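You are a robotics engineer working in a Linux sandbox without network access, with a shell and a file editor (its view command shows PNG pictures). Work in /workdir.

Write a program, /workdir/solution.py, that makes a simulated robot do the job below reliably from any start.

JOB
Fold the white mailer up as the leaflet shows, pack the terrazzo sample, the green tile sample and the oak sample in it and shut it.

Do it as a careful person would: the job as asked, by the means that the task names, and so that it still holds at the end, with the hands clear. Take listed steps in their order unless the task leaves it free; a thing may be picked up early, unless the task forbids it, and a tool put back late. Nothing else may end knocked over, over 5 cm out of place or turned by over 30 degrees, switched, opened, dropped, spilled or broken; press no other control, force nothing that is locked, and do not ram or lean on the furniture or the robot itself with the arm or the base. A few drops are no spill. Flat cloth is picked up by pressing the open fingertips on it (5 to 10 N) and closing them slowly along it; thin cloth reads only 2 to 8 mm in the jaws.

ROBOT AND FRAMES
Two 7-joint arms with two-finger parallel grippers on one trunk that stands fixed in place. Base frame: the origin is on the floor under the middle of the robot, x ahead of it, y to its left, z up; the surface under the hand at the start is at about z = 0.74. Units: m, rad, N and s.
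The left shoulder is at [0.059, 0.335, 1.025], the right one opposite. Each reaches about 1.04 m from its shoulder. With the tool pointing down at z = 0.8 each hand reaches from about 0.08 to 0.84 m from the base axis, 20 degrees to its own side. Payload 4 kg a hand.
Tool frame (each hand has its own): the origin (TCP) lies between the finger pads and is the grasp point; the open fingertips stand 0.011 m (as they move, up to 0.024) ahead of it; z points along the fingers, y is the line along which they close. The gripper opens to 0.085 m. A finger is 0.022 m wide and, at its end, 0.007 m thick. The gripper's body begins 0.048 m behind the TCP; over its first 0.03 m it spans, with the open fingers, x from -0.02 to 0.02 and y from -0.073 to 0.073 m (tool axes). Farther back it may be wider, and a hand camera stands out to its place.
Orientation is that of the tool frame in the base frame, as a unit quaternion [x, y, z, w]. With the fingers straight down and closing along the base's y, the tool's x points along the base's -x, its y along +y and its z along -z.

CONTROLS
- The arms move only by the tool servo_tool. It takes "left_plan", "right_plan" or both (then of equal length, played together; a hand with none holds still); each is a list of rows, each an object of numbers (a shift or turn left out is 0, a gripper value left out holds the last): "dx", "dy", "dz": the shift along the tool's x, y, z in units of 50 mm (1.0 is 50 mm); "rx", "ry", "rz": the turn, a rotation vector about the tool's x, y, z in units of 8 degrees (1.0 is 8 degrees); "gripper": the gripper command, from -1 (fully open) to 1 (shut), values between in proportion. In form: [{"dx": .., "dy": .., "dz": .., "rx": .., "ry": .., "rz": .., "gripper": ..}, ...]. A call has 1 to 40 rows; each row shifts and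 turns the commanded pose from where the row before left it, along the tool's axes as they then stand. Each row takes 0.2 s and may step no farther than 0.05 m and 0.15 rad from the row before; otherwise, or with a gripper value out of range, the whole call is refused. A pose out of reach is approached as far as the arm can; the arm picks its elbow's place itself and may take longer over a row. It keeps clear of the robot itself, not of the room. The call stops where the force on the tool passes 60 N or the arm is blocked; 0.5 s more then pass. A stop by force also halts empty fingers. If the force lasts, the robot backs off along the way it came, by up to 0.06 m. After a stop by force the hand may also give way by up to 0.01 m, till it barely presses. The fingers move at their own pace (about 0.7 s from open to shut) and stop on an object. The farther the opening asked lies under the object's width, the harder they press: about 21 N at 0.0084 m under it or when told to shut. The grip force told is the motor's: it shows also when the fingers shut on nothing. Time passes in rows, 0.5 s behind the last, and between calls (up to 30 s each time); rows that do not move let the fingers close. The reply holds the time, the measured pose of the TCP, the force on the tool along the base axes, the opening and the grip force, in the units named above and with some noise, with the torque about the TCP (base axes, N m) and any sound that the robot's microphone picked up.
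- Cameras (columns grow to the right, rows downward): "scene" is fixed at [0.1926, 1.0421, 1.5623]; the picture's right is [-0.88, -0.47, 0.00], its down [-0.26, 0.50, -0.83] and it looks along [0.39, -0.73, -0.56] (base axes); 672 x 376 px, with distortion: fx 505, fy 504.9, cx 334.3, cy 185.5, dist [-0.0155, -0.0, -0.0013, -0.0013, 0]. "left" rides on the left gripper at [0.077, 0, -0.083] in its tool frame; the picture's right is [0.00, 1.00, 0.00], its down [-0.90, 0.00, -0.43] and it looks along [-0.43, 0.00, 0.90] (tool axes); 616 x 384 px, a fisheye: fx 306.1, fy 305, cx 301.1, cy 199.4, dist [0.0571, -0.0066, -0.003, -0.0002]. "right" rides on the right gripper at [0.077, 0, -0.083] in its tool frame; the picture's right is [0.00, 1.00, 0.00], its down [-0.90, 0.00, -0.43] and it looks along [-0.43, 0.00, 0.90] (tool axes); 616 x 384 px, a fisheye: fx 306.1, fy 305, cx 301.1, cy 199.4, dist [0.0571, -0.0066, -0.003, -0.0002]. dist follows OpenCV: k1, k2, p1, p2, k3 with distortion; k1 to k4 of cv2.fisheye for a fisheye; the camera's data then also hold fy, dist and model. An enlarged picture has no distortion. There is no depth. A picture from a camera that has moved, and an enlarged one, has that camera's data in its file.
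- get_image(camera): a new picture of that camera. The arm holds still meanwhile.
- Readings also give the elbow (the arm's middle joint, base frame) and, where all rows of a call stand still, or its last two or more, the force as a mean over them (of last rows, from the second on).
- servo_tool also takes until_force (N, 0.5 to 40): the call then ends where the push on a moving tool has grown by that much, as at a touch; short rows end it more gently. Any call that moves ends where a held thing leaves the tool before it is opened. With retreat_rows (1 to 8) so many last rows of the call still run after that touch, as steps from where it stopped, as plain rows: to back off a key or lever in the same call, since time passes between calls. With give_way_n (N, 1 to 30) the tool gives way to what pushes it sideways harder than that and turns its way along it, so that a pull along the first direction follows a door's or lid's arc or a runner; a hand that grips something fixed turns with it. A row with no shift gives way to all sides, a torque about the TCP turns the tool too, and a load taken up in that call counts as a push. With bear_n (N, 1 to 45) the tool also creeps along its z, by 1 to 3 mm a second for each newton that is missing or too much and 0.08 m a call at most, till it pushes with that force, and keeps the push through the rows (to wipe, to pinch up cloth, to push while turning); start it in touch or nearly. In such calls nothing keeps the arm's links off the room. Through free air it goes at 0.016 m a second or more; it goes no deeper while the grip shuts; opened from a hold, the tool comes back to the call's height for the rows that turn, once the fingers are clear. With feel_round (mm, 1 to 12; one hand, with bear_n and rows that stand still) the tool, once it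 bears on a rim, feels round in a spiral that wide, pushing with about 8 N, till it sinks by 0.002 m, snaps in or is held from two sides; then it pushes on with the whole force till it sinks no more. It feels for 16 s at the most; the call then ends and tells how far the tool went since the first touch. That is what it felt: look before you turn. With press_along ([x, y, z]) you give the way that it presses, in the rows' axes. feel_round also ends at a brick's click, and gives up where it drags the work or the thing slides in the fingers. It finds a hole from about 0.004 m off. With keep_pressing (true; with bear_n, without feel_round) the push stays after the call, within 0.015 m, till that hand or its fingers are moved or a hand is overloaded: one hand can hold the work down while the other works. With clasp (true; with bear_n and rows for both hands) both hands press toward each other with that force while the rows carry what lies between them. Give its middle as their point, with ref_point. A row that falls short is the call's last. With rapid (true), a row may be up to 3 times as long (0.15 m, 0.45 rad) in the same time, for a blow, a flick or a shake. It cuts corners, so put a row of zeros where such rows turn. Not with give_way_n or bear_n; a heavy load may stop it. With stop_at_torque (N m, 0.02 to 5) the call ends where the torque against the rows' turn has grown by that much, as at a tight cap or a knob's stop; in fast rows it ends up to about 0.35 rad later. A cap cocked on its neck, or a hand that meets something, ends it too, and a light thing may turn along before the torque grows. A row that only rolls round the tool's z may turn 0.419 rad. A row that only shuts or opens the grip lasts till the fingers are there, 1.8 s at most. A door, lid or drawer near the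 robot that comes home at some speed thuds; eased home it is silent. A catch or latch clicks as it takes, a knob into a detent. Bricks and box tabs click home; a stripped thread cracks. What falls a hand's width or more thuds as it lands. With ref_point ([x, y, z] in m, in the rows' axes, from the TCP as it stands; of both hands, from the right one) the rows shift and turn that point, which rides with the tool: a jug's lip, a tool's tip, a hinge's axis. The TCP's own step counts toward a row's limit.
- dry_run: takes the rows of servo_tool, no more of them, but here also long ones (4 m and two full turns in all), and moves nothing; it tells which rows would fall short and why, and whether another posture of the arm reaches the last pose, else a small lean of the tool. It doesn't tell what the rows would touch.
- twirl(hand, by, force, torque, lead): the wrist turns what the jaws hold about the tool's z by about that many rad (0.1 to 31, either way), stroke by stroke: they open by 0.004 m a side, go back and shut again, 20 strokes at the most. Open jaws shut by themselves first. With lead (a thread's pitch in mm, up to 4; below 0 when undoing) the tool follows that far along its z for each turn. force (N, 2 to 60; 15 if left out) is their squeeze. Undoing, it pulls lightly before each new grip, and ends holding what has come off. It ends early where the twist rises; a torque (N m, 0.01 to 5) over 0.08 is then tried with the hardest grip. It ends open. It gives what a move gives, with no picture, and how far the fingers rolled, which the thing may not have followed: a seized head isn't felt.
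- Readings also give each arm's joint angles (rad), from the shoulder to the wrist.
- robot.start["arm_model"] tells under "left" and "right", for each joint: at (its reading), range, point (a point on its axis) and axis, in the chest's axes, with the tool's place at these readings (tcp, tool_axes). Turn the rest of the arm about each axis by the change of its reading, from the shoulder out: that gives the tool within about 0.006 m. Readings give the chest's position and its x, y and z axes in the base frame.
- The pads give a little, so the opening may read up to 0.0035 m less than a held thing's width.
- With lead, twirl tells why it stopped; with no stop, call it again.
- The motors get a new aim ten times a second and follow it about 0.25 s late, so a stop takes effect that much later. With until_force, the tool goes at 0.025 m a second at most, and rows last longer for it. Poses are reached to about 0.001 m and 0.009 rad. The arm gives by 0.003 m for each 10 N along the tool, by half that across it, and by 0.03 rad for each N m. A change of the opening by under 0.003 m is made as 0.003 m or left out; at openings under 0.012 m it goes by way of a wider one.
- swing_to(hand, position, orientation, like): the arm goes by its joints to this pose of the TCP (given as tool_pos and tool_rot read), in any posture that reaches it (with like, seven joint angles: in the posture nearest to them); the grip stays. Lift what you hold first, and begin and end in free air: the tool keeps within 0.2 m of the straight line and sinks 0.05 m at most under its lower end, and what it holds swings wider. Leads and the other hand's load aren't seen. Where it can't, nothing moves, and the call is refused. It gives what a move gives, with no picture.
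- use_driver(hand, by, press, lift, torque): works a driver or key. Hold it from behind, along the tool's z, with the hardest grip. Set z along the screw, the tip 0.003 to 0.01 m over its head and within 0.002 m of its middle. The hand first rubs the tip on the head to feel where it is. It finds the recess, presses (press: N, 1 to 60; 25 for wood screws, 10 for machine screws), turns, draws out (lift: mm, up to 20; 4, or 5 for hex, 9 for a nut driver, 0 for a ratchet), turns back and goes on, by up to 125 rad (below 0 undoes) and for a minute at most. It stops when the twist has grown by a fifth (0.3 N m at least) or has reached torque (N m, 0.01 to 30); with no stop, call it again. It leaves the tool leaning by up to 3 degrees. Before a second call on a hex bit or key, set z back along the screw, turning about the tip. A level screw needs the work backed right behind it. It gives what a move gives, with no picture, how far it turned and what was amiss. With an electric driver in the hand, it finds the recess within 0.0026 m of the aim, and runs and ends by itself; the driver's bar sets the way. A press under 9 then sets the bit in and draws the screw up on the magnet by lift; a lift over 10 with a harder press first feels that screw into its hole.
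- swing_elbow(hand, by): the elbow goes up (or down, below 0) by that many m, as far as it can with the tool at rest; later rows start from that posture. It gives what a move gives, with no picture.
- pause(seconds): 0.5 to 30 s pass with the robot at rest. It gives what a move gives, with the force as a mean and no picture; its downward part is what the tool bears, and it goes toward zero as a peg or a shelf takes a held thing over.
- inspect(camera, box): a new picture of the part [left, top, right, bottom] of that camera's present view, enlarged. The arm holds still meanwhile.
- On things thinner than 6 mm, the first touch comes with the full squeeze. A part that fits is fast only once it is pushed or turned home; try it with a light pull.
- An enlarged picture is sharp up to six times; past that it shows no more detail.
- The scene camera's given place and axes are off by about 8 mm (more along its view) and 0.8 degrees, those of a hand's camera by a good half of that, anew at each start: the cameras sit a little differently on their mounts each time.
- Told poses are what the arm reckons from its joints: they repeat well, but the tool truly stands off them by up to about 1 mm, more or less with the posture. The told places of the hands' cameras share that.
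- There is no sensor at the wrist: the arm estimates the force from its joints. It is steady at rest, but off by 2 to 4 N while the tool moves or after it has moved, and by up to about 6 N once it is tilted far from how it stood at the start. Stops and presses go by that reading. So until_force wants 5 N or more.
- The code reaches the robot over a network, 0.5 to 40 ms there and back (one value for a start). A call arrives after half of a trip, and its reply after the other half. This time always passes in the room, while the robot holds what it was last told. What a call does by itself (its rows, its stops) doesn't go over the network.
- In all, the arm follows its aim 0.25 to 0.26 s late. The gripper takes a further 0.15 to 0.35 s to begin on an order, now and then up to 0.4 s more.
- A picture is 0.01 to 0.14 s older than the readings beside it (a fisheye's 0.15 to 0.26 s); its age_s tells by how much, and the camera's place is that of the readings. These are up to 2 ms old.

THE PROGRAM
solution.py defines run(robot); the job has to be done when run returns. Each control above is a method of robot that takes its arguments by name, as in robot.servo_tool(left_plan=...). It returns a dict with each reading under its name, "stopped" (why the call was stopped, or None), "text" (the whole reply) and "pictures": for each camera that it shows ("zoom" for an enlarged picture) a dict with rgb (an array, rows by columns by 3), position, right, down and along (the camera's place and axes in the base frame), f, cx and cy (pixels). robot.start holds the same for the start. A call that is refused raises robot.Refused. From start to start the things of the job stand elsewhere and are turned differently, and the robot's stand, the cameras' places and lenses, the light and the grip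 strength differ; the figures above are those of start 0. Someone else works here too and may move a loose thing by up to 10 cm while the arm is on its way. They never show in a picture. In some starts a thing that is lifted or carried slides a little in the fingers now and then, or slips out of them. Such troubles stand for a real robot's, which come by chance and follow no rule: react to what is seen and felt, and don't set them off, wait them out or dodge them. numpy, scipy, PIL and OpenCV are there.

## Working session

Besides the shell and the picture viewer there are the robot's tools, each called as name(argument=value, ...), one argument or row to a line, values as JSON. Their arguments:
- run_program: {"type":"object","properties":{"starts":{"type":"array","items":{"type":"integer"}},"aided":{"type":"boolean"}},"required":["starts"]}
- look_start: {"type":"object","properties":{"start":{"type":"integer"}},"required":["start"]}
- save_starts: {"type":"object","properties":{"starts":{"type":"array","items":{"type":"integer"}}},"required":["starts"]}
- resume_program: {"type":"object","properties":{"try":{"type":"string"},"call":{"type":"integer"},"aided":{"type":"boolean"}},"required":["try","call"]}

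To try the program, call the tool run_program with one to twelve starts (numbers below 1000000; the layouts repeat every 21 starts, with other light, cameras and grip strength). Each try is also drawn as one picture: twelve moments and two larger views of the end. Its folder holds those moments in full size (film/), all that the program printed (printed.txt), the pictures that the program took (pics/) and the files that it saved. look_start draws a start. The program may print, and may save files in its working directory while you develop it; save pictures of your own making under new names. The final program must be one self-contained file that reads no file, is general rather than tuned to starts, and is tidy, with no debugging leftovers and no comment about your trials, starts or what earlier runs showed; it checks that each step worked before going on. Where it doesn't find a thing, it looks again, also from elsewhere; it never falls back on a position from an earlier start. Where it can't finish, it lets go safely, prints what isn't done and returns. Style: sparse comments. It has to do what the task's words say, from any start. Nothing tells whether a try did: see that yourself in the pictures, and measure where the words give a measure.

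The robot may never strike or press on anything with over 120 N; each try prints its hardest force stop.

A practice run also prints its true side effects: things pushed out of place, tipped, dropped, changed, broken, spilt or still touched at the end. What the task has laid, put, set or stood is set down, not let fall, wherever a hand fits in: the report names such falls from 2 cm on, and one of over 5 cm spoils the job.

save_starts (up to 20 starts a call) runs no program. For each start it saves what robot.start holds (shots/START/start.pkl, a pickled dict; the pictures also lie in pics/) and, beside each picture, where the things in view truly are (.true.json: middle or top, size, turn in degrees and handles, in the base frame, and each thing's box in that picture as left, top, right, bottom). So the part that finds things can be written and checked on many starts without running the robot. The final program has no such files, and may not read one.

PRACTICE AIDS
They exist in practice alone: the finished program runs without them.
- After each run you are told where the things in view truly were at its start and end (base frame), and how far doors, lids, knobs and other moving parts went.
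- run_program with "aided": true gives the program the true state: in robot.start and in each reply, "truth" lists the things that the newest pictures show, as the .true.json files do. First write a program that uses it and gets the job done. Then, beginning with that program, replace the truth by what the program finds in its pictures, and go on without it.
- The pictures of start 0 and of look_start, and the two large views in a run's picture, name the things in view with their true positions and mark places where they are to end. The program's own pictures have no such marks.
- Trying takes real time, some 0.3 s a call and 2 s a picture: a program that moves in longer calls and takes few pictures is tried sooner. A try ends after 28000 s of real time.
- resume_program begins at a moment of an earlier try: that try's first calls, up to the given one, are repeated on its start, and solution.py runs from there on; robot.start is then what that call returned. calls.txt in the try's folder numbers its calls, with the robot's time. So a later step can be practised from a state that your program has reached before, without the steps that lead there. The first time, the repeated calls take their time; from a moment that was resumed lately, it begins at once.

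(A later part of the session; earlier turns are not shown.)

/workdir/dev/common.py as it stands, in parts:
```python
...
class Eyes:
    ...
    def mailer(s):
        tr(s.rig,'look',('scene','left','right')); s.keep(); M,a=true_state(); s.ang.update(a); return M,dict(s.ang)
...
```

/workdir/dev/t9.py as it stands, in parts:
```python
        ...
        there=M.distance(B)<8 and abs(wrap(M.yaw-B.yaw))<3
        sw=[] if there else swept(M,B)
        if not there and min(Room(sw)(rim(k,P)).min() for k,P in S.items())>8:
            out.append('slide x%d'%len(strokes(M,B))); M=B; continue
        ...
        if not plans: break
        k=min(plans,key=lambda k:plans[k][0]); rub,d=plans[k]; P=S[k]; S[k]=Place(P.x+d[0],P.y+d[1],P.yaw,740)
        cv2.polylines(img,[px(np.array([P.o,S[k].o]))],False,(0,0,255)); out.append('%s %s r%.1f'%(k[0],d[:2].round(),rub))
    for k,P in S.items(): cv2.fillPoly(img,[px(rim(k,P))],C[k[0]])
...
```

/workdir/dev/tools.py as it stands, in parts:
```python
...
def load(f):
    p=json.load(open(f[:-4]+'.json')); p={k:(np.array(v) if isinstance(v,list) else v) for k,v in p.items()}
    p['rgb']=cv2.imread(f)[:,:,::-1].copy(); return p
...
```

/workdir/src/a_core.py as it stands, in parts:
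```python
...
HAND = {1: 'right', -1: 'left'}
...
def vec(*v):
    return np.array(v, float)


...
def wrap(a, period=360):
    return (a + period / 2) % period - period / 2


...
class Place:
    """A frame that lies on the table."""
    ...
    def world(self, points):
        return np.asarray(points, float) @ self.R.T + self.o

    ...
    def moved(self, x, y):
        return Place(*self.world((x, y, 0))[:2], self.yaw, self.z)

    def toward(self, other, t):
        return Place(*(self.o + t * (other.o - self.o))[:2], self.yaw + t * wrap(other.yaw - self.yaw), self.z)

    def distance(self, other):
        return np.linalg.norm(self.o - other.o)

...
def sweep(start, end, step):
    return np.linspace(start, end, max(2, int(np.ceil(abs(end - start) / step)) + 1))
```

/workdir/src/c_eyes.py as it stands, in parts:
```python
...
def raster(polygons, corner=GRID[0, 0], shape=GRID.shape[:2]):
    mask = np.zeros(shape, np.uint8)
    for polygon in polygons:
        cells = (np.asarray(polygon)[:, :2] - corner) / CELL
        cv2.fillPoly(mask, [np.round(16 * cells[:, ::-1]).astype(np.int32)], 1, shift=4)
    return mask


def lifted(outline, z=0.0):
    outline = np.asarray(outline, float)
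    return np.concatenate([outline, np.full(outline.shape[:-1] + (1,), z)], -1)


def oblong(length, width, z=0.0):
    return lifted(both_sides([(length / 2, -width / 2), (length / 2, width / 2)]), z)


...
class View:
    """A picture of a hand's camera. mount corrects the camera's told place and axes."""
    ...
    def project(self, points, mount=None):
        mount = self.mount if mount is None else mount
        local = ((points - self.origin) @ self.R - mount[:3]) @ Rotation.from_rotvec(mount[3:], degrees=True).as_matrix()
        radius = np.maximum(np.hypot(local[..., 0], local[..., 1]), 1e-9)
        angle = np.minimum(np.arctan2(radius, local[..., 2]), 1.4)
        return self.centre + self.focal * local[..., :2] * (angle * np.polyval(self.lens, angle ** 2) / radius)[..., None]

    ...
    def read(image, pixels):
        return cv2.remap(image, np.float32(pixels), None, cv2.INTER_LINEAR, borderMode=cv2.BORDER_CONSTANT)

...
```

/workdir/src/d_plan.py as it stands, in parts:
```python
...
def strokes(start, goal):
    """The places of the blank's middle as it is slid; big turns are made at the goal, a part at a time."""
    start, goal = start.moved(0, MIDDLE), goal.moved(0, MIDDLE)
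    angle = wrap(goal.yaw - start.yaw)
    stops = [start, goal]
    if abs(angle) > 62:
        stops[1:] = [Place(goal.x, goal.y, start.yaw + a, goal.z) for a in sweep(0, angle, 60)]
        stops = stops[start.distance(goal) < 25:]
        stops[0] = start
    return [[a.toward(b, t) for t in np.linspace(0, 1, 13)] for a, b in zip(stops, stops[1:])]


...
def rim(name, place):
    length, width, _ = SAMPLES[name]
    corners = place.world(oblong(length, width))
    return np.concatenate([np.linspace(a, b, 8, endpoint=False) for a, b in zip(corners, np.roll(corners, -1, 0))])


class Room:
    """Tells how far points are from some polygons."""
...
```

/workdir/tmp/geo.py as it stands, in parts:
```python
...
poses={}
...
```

View /workdir/tmp/a.png

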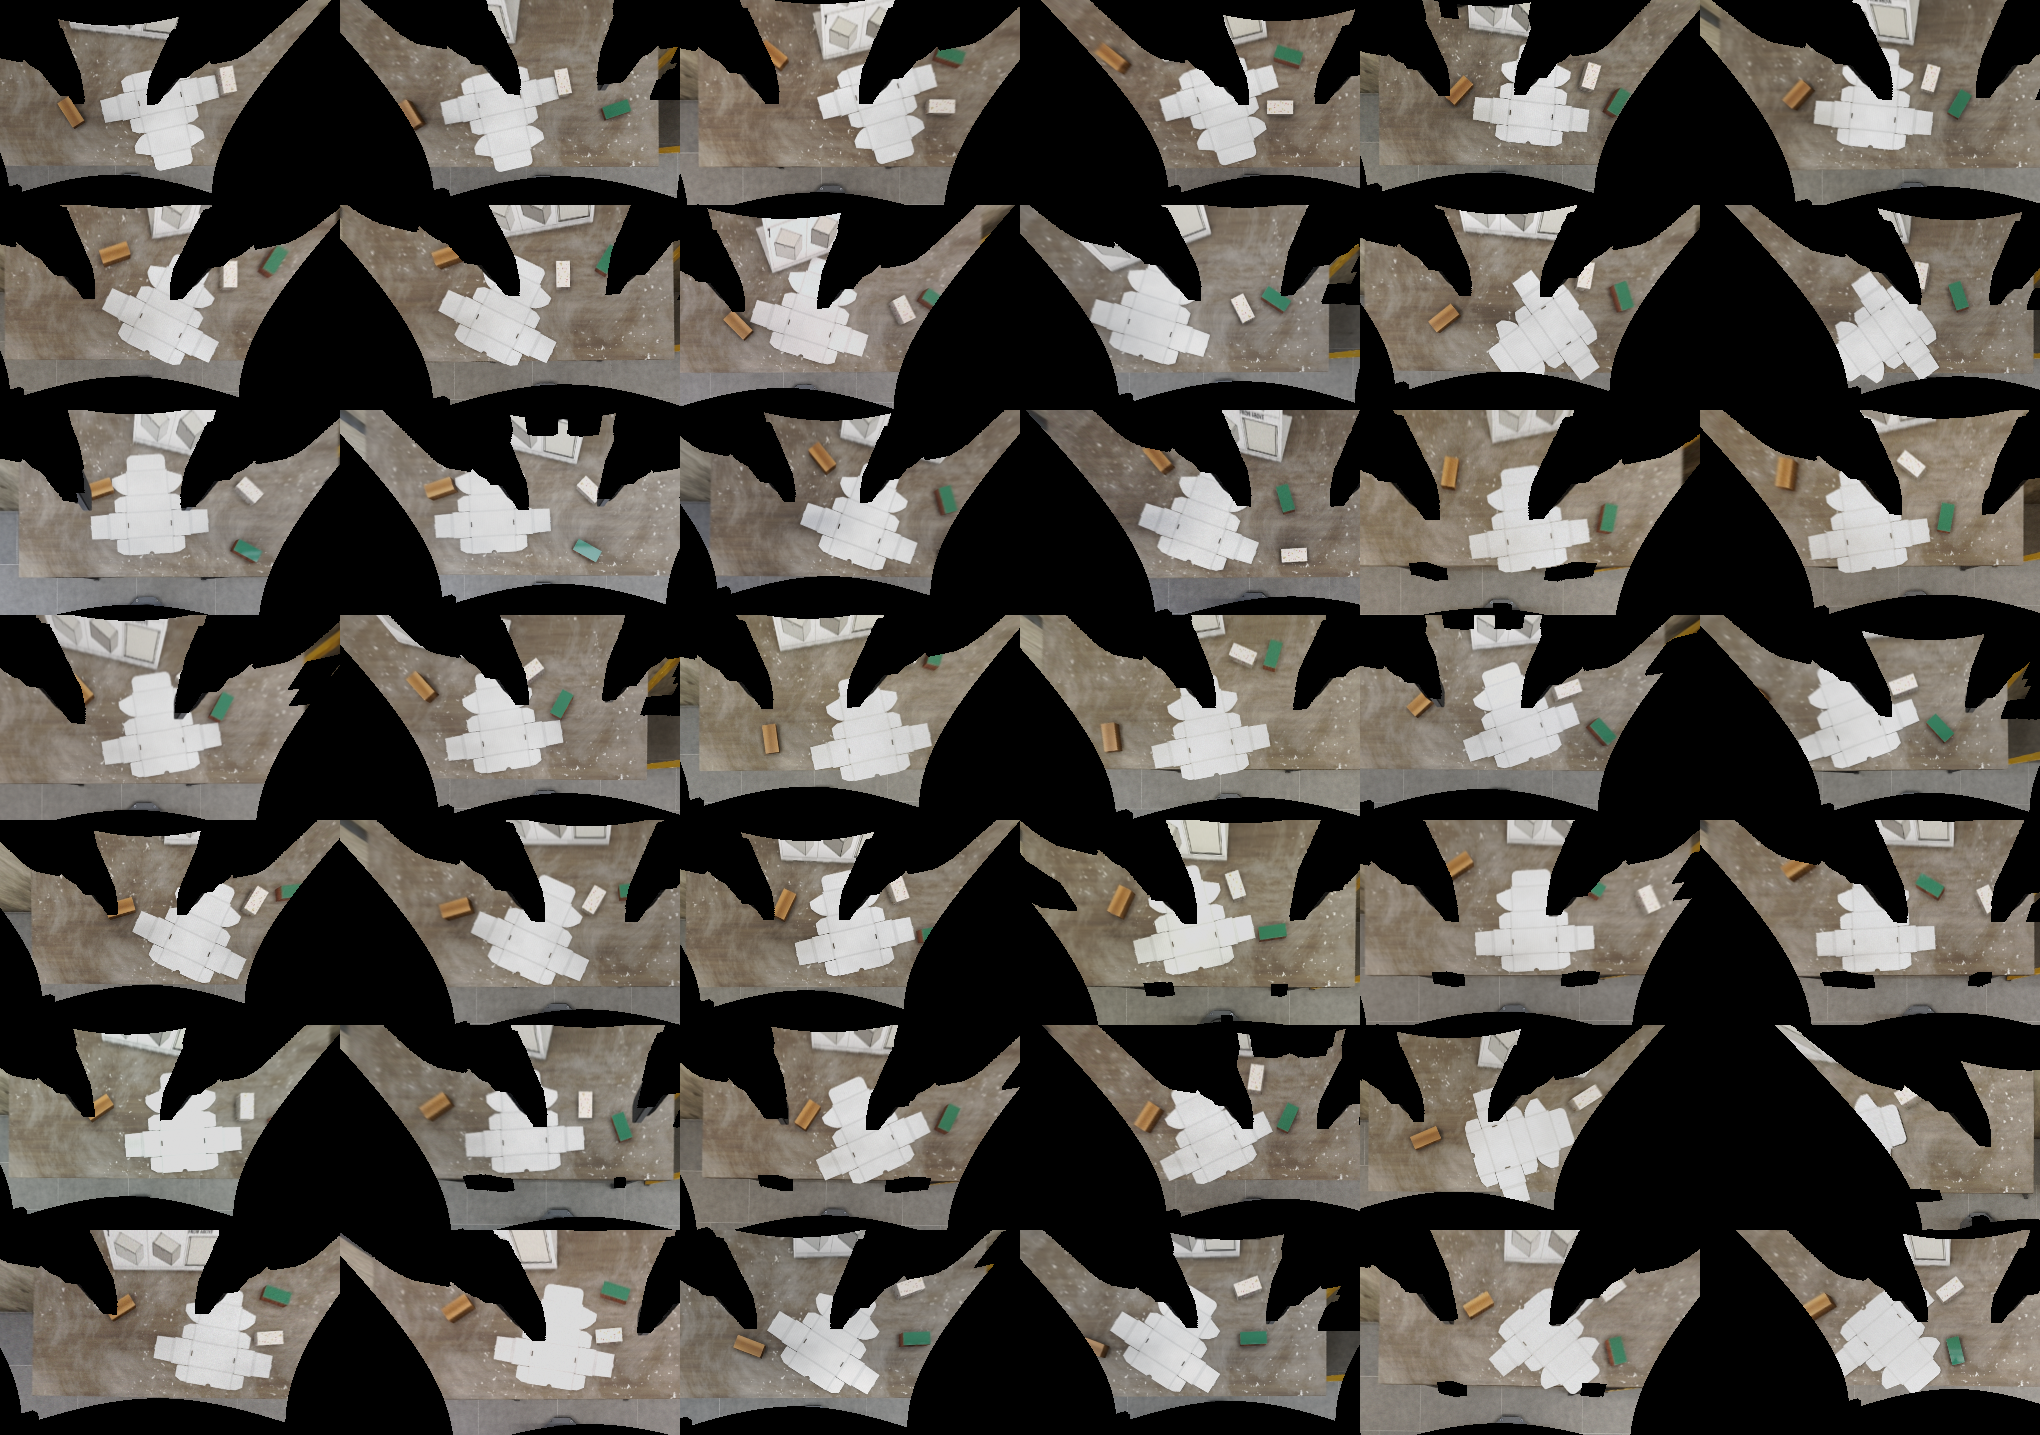

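```bash
cd /workdir && python3 - <<'P'
s=open('src/d_plan.py').read()
s=s.replace('''        stops[1:] = [Place(goal.x, goal.y, start.yaw + a, goal.z) for a in sweep(0, angle, 60)]
        stops = stops[start.distance(goal) < 25:]
        stops[0] = start
''','''        stops[1:] = [Place(goal.x, goal.y, start.yaw + a, goal.z) for a in sweep(0, angle, 60)]
        if start.distance(goal) < 25:
            del stops[1]
''')
open('src/d_plan.py','w').write(s)
s=open('dev/t9.py').read()
s=s.replace("min(Room(sw)(rim(k,P)).min() for k,P in S.items())>8","not any((Room(sw)(rim(k,P))<np.minimum(Room([M.world(p) for p in BLANK])(rim(k,P))-5,10)).any() for k,P in S.items())")
open('dev/t9.py','w').write(s)
P
cd dev && python3 t9.py 0 0
```

```text
0 slide x4 | o [ 1. 21.] r0.0
1 o [-94.   4.] r0.0 | g [-90. -38.] r2.5
2 slide x1
3 slide x1 | t [-37. -28.] r0.0 | g [-93.   1.] r0.0 | o [-116.   35.] r0.0
4 slide x1 | t [-109. -189.] r0.0
5 slide x4 | t [-47. -15.] r0.0 | o [28. 21.] r0.0
6 slide x1 | g [   1. -109.] r0.0
7 slide x1 | o [-128.  147.] r0.0
8 slide x1 | t [ -92. -210.] r0.0 | g [62. 65.] r0.0 | o [-61.   4.] r0.0
9 g [  7. -40.] r0.0 | t [ -85. -345.] r8.3 | slide x1
10 slide x1 | t [-158.  -38.] r0.0 | g [-159.  -52.] r0.0 | o [ 1. 75.] r0.0
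11 g [ 64. -58.] r0.0 | t [ -30. -280.] r25.6 | slide x1
12 g [-42.   1.] r0.0 | o [ 4. 62.] r0.0 | slide x1
13 slide x1 | t [-54. -53.] r0.0 | g [ 38. -56.] r0.0
14 slide x1 | g [-53.  -5.] r0.0 | o [-135.    3.] r0.0
15 slide x1
16 o [ 4. 81.] r0.0 | slide x1 | t [-110.   -1.] r0.0
17 t [-192. -215.] r0.0 | slide x3
18 slide x1 | g [-70. 160.] r0.0 | o [-15.  60.] r0.0
19 slide x1 | t [-92. -16.] r0.0 | o [-3. 22.] r0.0
20 slide x4 | t [-86.   5.] r0.0 | g [ 22. -43.] r0.0 | o [-19.  49.] r0.0
```

View /workdir/tmp/a.png

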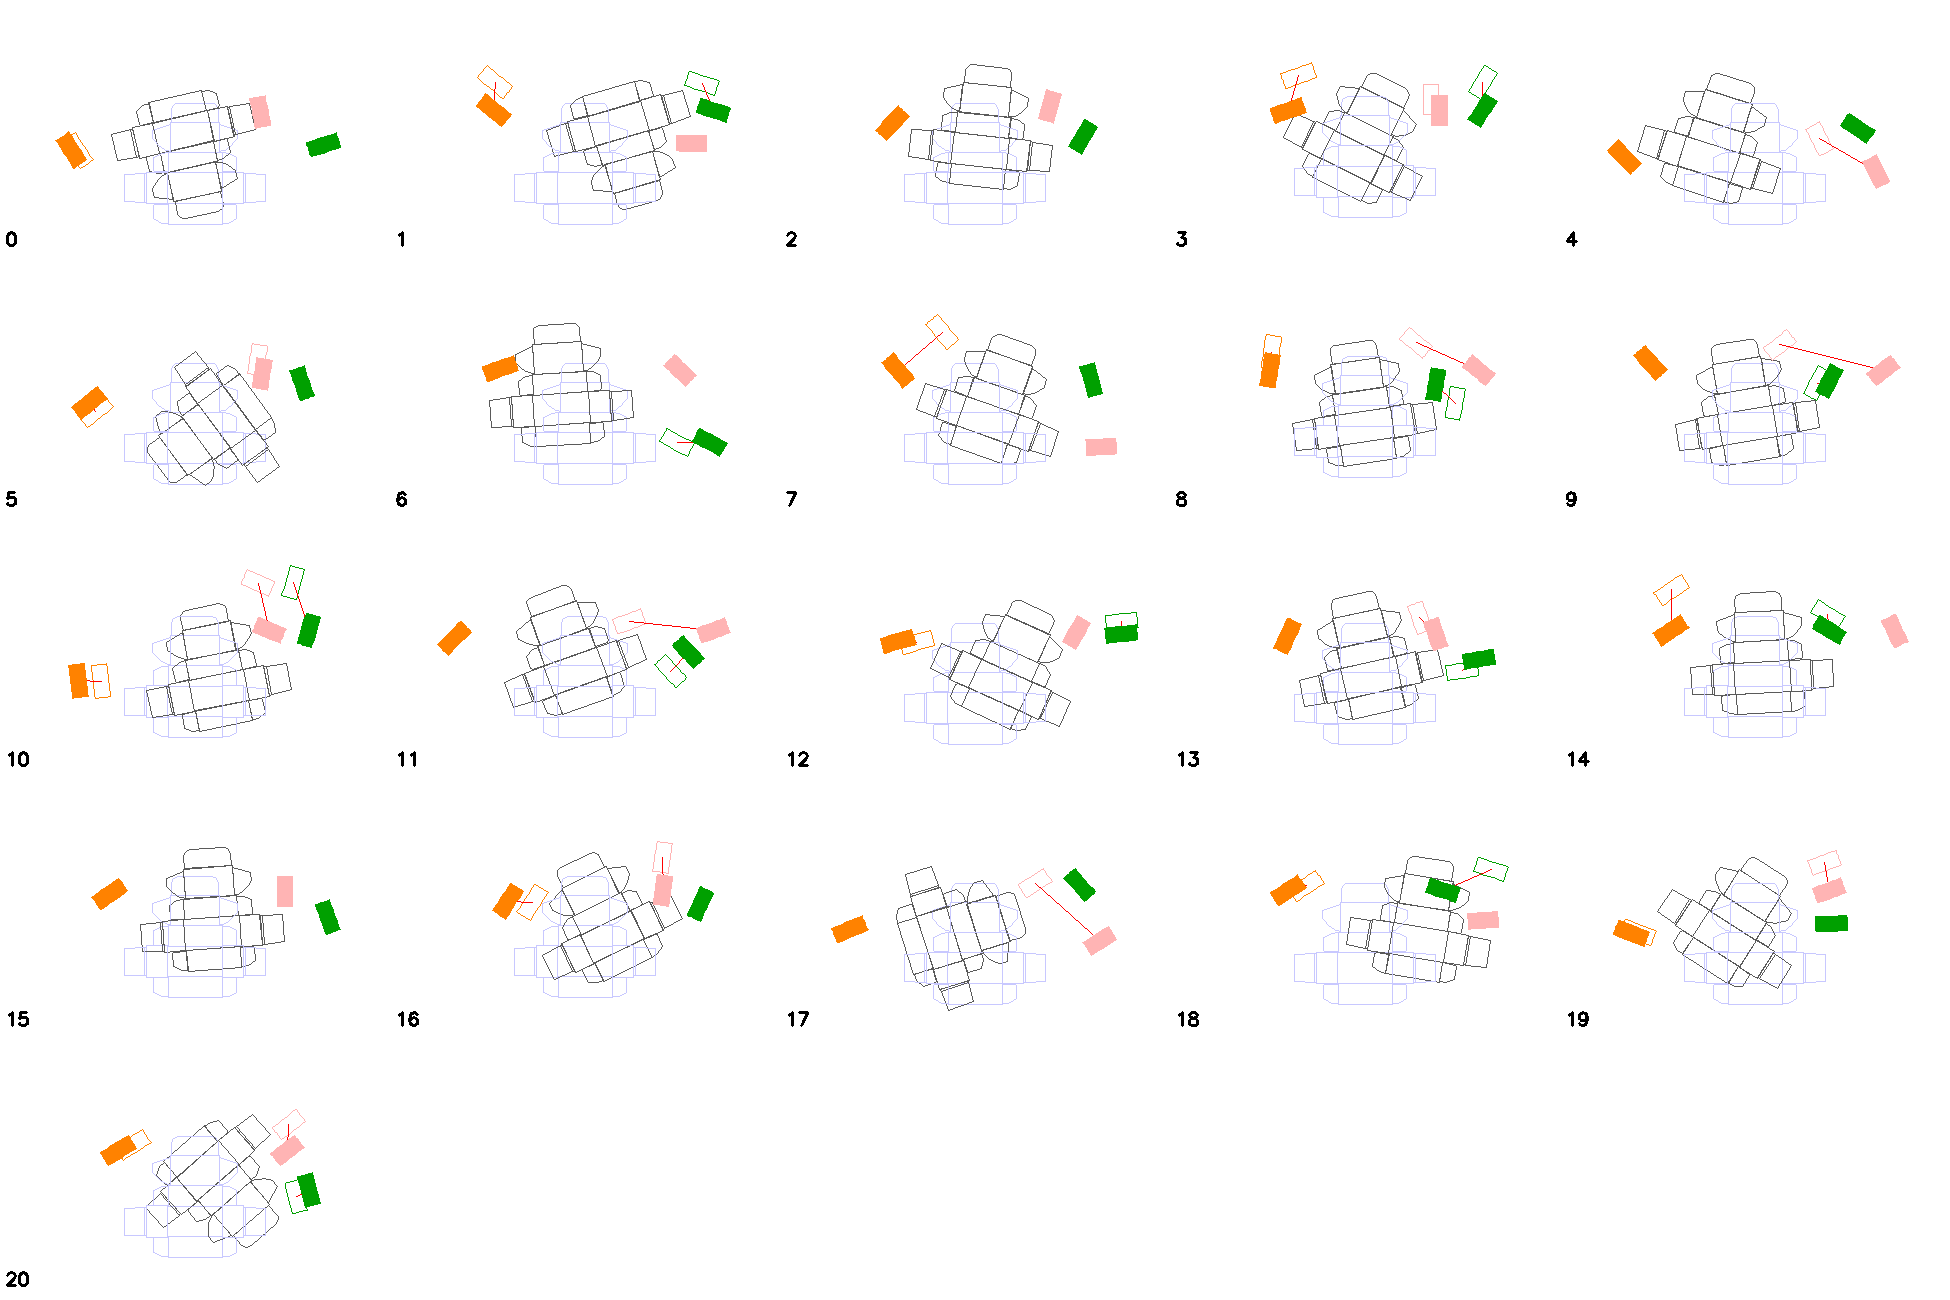

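```bash
cd /workdir && cat > src/d_plan.py <<'P'

# ---------------------------------------------------------------- making room

MIDDLE = 40  # the blank turns in the least room about this Y
WORK_ROOM = [oblong(660, 200), oblong(340, 420) + (0, 80, 0)]
UPRIGHT_REACH = 700


def side_of(point):
    return 1 if point[1] < 0 else -1


def from_shoulder(points, side):
    return np.asarray(points)[..., :2] - vec(59, -335 * side)


def rim(name, place):
    corners = place.world(oblong(*SAMPLES[name][:2]))
    return np.concatenate([np.linspace(a, b, 8, endpoint=False) for a, b in zip(corners, np.roll(corners, -1, 0))])


class Room:
    """Tells how far points are from some polygons."""

    def __init__(self, polygons):
        self.field = CELL * ndimage.distance_transform_edt(raster(polygons) == 0)

    def __call__(self, points):
        cells = np.round((points[..., :2] - GRID[0, 0]) / CELL).astype(int)
        return self.field[tuple(np.moveaxis(np.clip(cells, 0, np.array(self.field.shape) - 1), -1, 0))]


def plan_slide(start, goal, samples):
    """Strokes for the blank's middle, the room they take and the samples in their way."""
    here = Room([start.world(panel) for panel in BLANK])
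    start, goal = start.moved(0, MIDDLE), goal.moved(0, MIDDLE)
    angle = wrap(goal.yaw - start.yaw)
    stops = [start, goal]
    if abs(angle) > 62:
        stops[1:] = [Place(goal.x, goal.y, start.yaw + a, goal.z) for a in sweep(0, angle, 60)]
        if start.distance(goal) < 25:
            del stops[1]
    plans = []
    for lags in ((1, 1, 1), (1, 4, 4), (4, 1, 4), (1, 1, 4), (4, 1, 1)):
        strokes = [[a.toward(b, t ** vec(*lags)) for t in np.linspace(0, 1, 17)] for a, b in zip(stops, stops[1:])]
        swept = [place.moved(0, -MIDDLE).world(panel) for stroke in strokes for place in stroke for panel in BLANK]
        room = Room(swept)
        plans.append((strokes, swept, [name for name, place in samples.items() for points in [rim(name, place)]
                                       if (room(points) < np.minimum(here(points) - 5, 12)).any()]))
    return min(plans, key=lambda plan: len(plan[2]))


def lies_well(name, samples, mailer):
    """Whether a sample is out of the way and can be picked up."""
    place = samples[name]
    points = rim(name, place)
    return (Room([mailer.world(part) for part in WORK_ROOM])(points).min() > 0
            and all(Room([rim(other, at)])(points).min() > 26 for other, at in samples.items() if other != name)
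            and np.linalg.norm(from_shoulder(place.o, side_of(place.o))) < UPRIGHT_REACH)


def plan_drag(name, samples, mailer, obstacles, swept, edge):
    """The cost and the shift of the best straight way to where a sample lies well, or at least out of swept."""
    place, side = samples[name], side_of(samples[name].o)
    points = rim(name, place)
    others = [rim(other, at) for other, at in samples.items() if other != name]
    goals = GRID[::3, ::3].reshape(-1, 2)
    goals = goals[(goals[:, 0] > edge + 75) & (goals[:, 0] < max(edge + 340, place.x))
                  & (side * goals[:, 1] < 0) & (abs(goals[:, 1]) < max(440, abs(place.y)))]
    shifts = lifted(goals - place.o[:2])
    there = points + shifts[:, None]

    def lack(polygons, margin):
        return np.maximum(margin - Room(polygons)(there).min(1), 0) if polygons else 0

    unfit = (lack([mailer.world(part) for part in WORK_ROOM], 18) + lack(others, 45)
             + np.maximum(np.linalg.norm(from_shoulder(goals, side), axis=1) - UPRIGHT_REACH + 20, 0))
    if swept:
        unfit = lack(swept, 28) + lack(others, 20) + 3 * (unfit > 0)
    room = Room(obstacles + others)
    way = points + shifts[:, None, None] * np.linspace(0, 1, 16)[:, None, None]
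    rub = np.maximum(np.minimum(room(points), 10) - room(way), 0).mean(2).sum(1)
    cost = np.linalg.norm(shifts, axis=1) + 60 * (rub + unfit)
    return cost.min(), shifts[cost.argmin()]
P
python3 - <<'P'
s=open('/workdir/src/a_core.py').read()
s=s.replace('''    def toward(self, other, t):
        return Place(*(self.o + t * (other.o - self.o))[:2], self.yaw + t * wrap(other.yaw - self.yaw), self.z)
''','''    def toward(self, other, shares):
        change = vec(other.x - self.x, other.y - self.y, wrap(other.yaw - self.yaw))
        return Place(*(vec(self.x, self.y, self.yaw) + shares * change), self.z)
''')
open('/workdir/src/a_core.py','w').write(s)
s=open('/workdir/dev/t9.py').read()
a=s.index("        sw=[] if there"); b=s.index("        k=min(plans")
s=s[:a]+'''        if there: sw=[]; names=[k for k in S if not lies_well(k,S,B)]
        else:
            st,sw,names=plan_slide(M,B,S)
            if not names: out.append('slide x%d'%len(st)); M=B; continue
        plans={k:plan_drag(k,S,B,[M.world(p) for p in BLANK],sw,edge) for k in names}
        if not plans: break
'''+s[b:]
s=s.replace("d[:2].round(),rub)","d[:2].round(),(rub-np.linalg.norm(d))/60)")
open('/workdir/dev/t9.py','w').write(s)
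P
cd dev && time python3 t9.py 0 0; python3 t9.py 1 15 | grep -v '^[^r]*\(r0.0[^r]*\)*$'
```

```text
0 slide x4
1 slide x4 | g [-90.  -2.] r0.0 | o [-94.   4.] r0.0
2 slide x1
3 slide x1 | t [-37. -28.] r0.0 | g [-93.   1.] r0.0 | o [-116.   35.] r0.0
4 slide x1 | t [-121. -177.] r0.0
5 slide x4 | o [16. 21.] r0.0 | t [-47. -15.] r0.0
6 slide x1 | g [   1. -109.] r0.0
7 slide x1 | o [-128.  147.] r0.0
8 slide x1 | g [50.  5.] r0.0 | o [-61.   4.] r0.0 | t [ -92. -258.] r0.4
9 slide x1 | g [ -5. -28.] r0.0 | t [ -85. -345.] r5.2
10 slide x1 | o [ 1. 75.] r0.0 | g [-159.   -4.] r0.0 | t [-170.   22.] r18.0 | t [-180. -216.] r0.3
11 t [   6. -100.] r3.6 | slide x1 | t [-36.   0.] r0.0 | g [ 40. -70.] r0.0
12 slide x1 | g [-42.   1.] r0.0 | o [ 4. 62.] r0.0
13 slide x1 | g [26.  4.] r0.0 | t [-42. -53.] r0.5
14 slide x1 | g [-53.  -5.] r0.0 | o [-135.    3.] r0.0
15 slide x1
16 o [ 4. 69.] r0.0 | slide x1 | t [-110.   -1.] r0.0
17 t [-180. -203.] r0.1 | slide x3
18 slide x1 | o [-15.  60.] r0.0 | g [-70. 148.] r0.0
19 slide x1 | t [-92. -16.] r0.0
20 slide x4 | g [ -2. -43.] r0.0 | o [-19.  49.] r0.0 | t [-86.   5.] r0.0
4 slide x1 | t [ -80. -149.] r-0.0
5 slide x4 | t [-79.  14.] r6.8
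8 slide x1 | g [45.  5.] r0.0 | o [-72.  -0.] r0.0 | t [-101. -271.] r5.7
9 slide x1 | g [  5. -28.] r0.0 | t [ -98. -329.] r9.8
10 slide x1 | o [-2. 82.] r0.0 | g [-144.    1.] r0.0 | t [-375. -198.] r12.9
11 t [   2. -111.] r3.5 | slide x1 | t [-36.   0.] r0.0 | g [ 65. -74.] r-0.0
17 t [-130. -189.] r0.2 | slide x3 | g [-36.  35.] r0.0
18 slide x1 | o [-12.  47.] r-0.0 | g [-60. 170.] r-0.0
real	0m4.473s
user	0m4.351s
sys	0m0.268s
```

```bash
cd /workdir && python3 - <<'P'
s=open('src/d_plan.py').read()
a=s.index("def plan_drag")
s=s[:a]+'''def drag_options(name, samples, mailer, obstacles, swept, edge):
    """Costs and places of straight drags to where a sample lies well, or at least out of swept."""
    place, side = samples[name], side_of(samples[name].o)
    points = rim(name, place)
    others = [rim(other, at) for other, at in samples.items() if other != name]
    goals = GRID[::3, ::3].reshape(-1, 2)
    goals = goals[(goals[:, 0] > edge + 75) & (goals[:, 0] < max(edge + 340, place.x))
                  & (side * goals[:, 1] < 0) & (abs(goals[:, 1]) < max(440, abs(place.y)))]
    shifts = lifted(goals - place.o[:2])
    there = points + shifts[:, None]

    def lack(polygons, margin):
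        return np.maximum(margin - Room(polygons)(there).min(1), 0)

    unfit = (lack([mailer.world(part) for part in WORK_ROOM], 18) + lack(others, 45)
             + np.maximum(np.linalg.norm(from_shoulder(goals, side), axis=1) - UPRIGHT_REACH + 20, 0))
    if swept:
        unfit = lack(swept, 28) + lack(others, 20) + 3 * (unfit > 0)
    room = Room(obstacles + others)
    way = points + shifts[:, None, None] * np.linspace(0, 1, 16)[:, None, None]
    rub = np.maximum(np.minimum(room(points), 10) - room(way), 0).mean(2).sum(1)
    costs = 100 + np.linalg.norm(shifts, axis=1) + 60 * (rub + unfit)
    options = []
    for _ in range(8):
        best = costs.argmin()
        options.append((costs[best], Place(*goals[best], place.yaw, place.z)))
        costs[np.linalg.norm(goals - goals[best], axis=1) < 60] = np.inf
    return options


def plan_drag(names, samples, *surroundings):
    """The next drag toward getting the named samples placed; it may move another one out of their way."""
    plans = []
    for name in samples:
        for cost, goal in drag_options(name, samples, *surroundings):
            rest = [drag_options(other, {**samples, name: goal}, *surroundings)[0][0] for other in names if other != name]
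            plans.append((1.05 * cost + sum(rest), name, goal))
    return min(plans, key=lambda plan: plan[0])[1:]
'''
open('src/d_plan.py','w').write(s)
s=open('/workdir/dev/t9.py').read()
a=s.index("        plans={k:"); b=s.index("        cv2.polylines(img,[px(np.array([P.o")
s=s[:a]+'''        if not names: break
        sur=(B,[M.world(p) for p in BLANK],sw,edge); k,G=plan_drag(names,S,*sur); P=S[k]; d=G.o-P.o
        rub=[c for c,g in drag_options(k,S,*sur) if g.distance(G)<1][0]-100; S[k]=G
'''+s[b:]
open('/workdir/dev/t9.py','w').write(s)
P
cd dev && time python3 t9.py 0 0; python3 t9.py 1 15 | grep -v '^[^r]*\(r-\?0.0[^r]*\)*$'
```

```text
0 slide x4
1 slide x4 | g [-90.  -2.] r-0.0 | o [-94.   4.] r-0.0
2 slide x1
3 slide x1 | t [-37. -28.] r0.0 | g [-93.   1.] r0.0 | o [-116.   35.] r0.0
4 slide x1 | g [-48. -37.] r0.0 | t [ 11. -21.] r-0.0
5 slide x4 | o [16. 21.] r-0.0 | t [-47. -15.] r-0.0
6 slide x1 | g [   1. -109.] r-0.0
7 slide x1 | o [-128.  147.] r0.0
8 slide x1 | g [-10. -79.] r0.0 | o [-61.   4.] r-0.0 | t [-92. -78.] r-0.0
9 slide x1 | g [ -53. -160.] r-0.0 | t [ -85. -165.] r-0.0
10 slide x1 | o [ 1. 75.] r0.0 | t [-158.  -38.] r0.0 | g [-159.  -52.] r-0.0
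11 t [   6. -100.] r3.6 | slide x1 | t [-36.   0.] r0.0 | g [ 40. -70.] r0.0
12 slide x1 | g [-42.   1.] r-0.0 | o [ 4. 62.] r0.0
13 slide x1 | t [-54. -53.] r-0.0 | g [ 26. -32.] r-0.0
14 slide x1 | g [-53.  -5.] r0.0 | o [-135.    3.] r0.0
15 slide x1
16 o [ 4. 69.] r0.0 | slide x1 | t [-110.   -1.] r0.0
17 g [-18. -67.] r0.0 | t [-24. -47.] r0.0 | slide x3
18 slide x1 | o [-15.  60.] r-0.0 | g [-70. 148.] r0.0
19 slide x1 | t [-92. -16.] r-0.0
20 slide x4 | g [ -2. -43.] r0.0 | o [-19.  49.] r0.0 | t [-86.   5.] r0.0
11 t [   2. -111.] r3.5 | slide x1 | t [-36.   0.] r0.0 | g [ 65. -74.] r0.0
real	0m31.897s
user	0m29.204s
sys	0m2.707s
```

```bash
cd /workdir && cat > dev/v3.py <<'P'
from chk import *
PO=json.load(open('/workdir/tmp/poses.json')) if 0 else None
import json
PO=json.load(open('/workdir/tmp/poses.json'))
ims=[]
for n,s in ((12,-1),(5,-1),(7,-1)):
    S=pickle.load(open('/workdir/shots/%d/start.pkl'%n,'rb')); v=View(S['pictures'][HAND[s]],s,np.zeros(6)); T=PO[str(n)]; M=Place(T[0]*1000,T[1]*1000,np.degrees(T[2]),740)
    X,Y=np.meshgrid(np.arange(-260,260,.8),np.arange(300,-140,-.8))
    ims.append(v.read(v.rgb,v.project(M.world(lifted(np.stack([X,Y],-1),3)))))
cv2.imwrite('/workdir/tmp/a.png',np.uint8(np.hstack(ims)[...,::-1]))
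P
cd dev; python3 v3.py; cat ../tmp/geo.py | head -30
```

```text
import json, numpy as np, collections
acc=collections.defaultdict(list)
poses={}
for i in range(21):
    d={}
    for c in ['scene','left','right']:
        for t in json.load(open(f'/workdir/shots/{i}/pics/000_{c}.true.json'))['things']: d[t['name']]=t
    m=d['white mailer']; 
    poses[i]=(m['centre'][0],m['centre'][1],np.radians(m['yaw']),d)
for it in range(8):
    acc=collections.defaultdict(list)
    for i,(x,y,a,d) in poses.items():
        R=np.array([[np.cos(a),np.sin(a)],[-np.sin(a),np.cos(a)]])
        for n,t in d.items():
            if 'mailer' not in n: continue
            for k in ['centre','pivot','handles','top']:
                if k in t:
                    p=np.array(t[k]).reshape(-1)[:2]
                    acc[n,k].append(R@(p-[x,y]))
    mean={k:np.mean(v,0) for k,v in acc.items()}
    for i,(x,y,a,d) in poses.items():
        P=[];Q=[]
        for (n,k),v in mean.items():
            if n in d: P.append(v);Q.append(np.array(d[n][k]).reshape(-1)[:2])
        P=np.array(P);Q=np.array(Q);p=P-P.mean(0);q=Q-Q.mean(0)
        a=np.arctan2((p[:,0]*q[:,1]-p[:,1]*q[:,0]).sum(),(p*q).sum())
        R=np.array([[np.cos(a),-np.sin(a)],[np.sin(a),np.cos(a)]])
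        t=Q.mean(0)-R@P.mean(0)
        poses[i]=(t[0],t[1],a,d)
for k in sorted(acc): print(k,np.round(np.mean(acc[k],0)*1000,1),np.round(np.std(acc[k],0)*1000,1),len(acc[k]))
```

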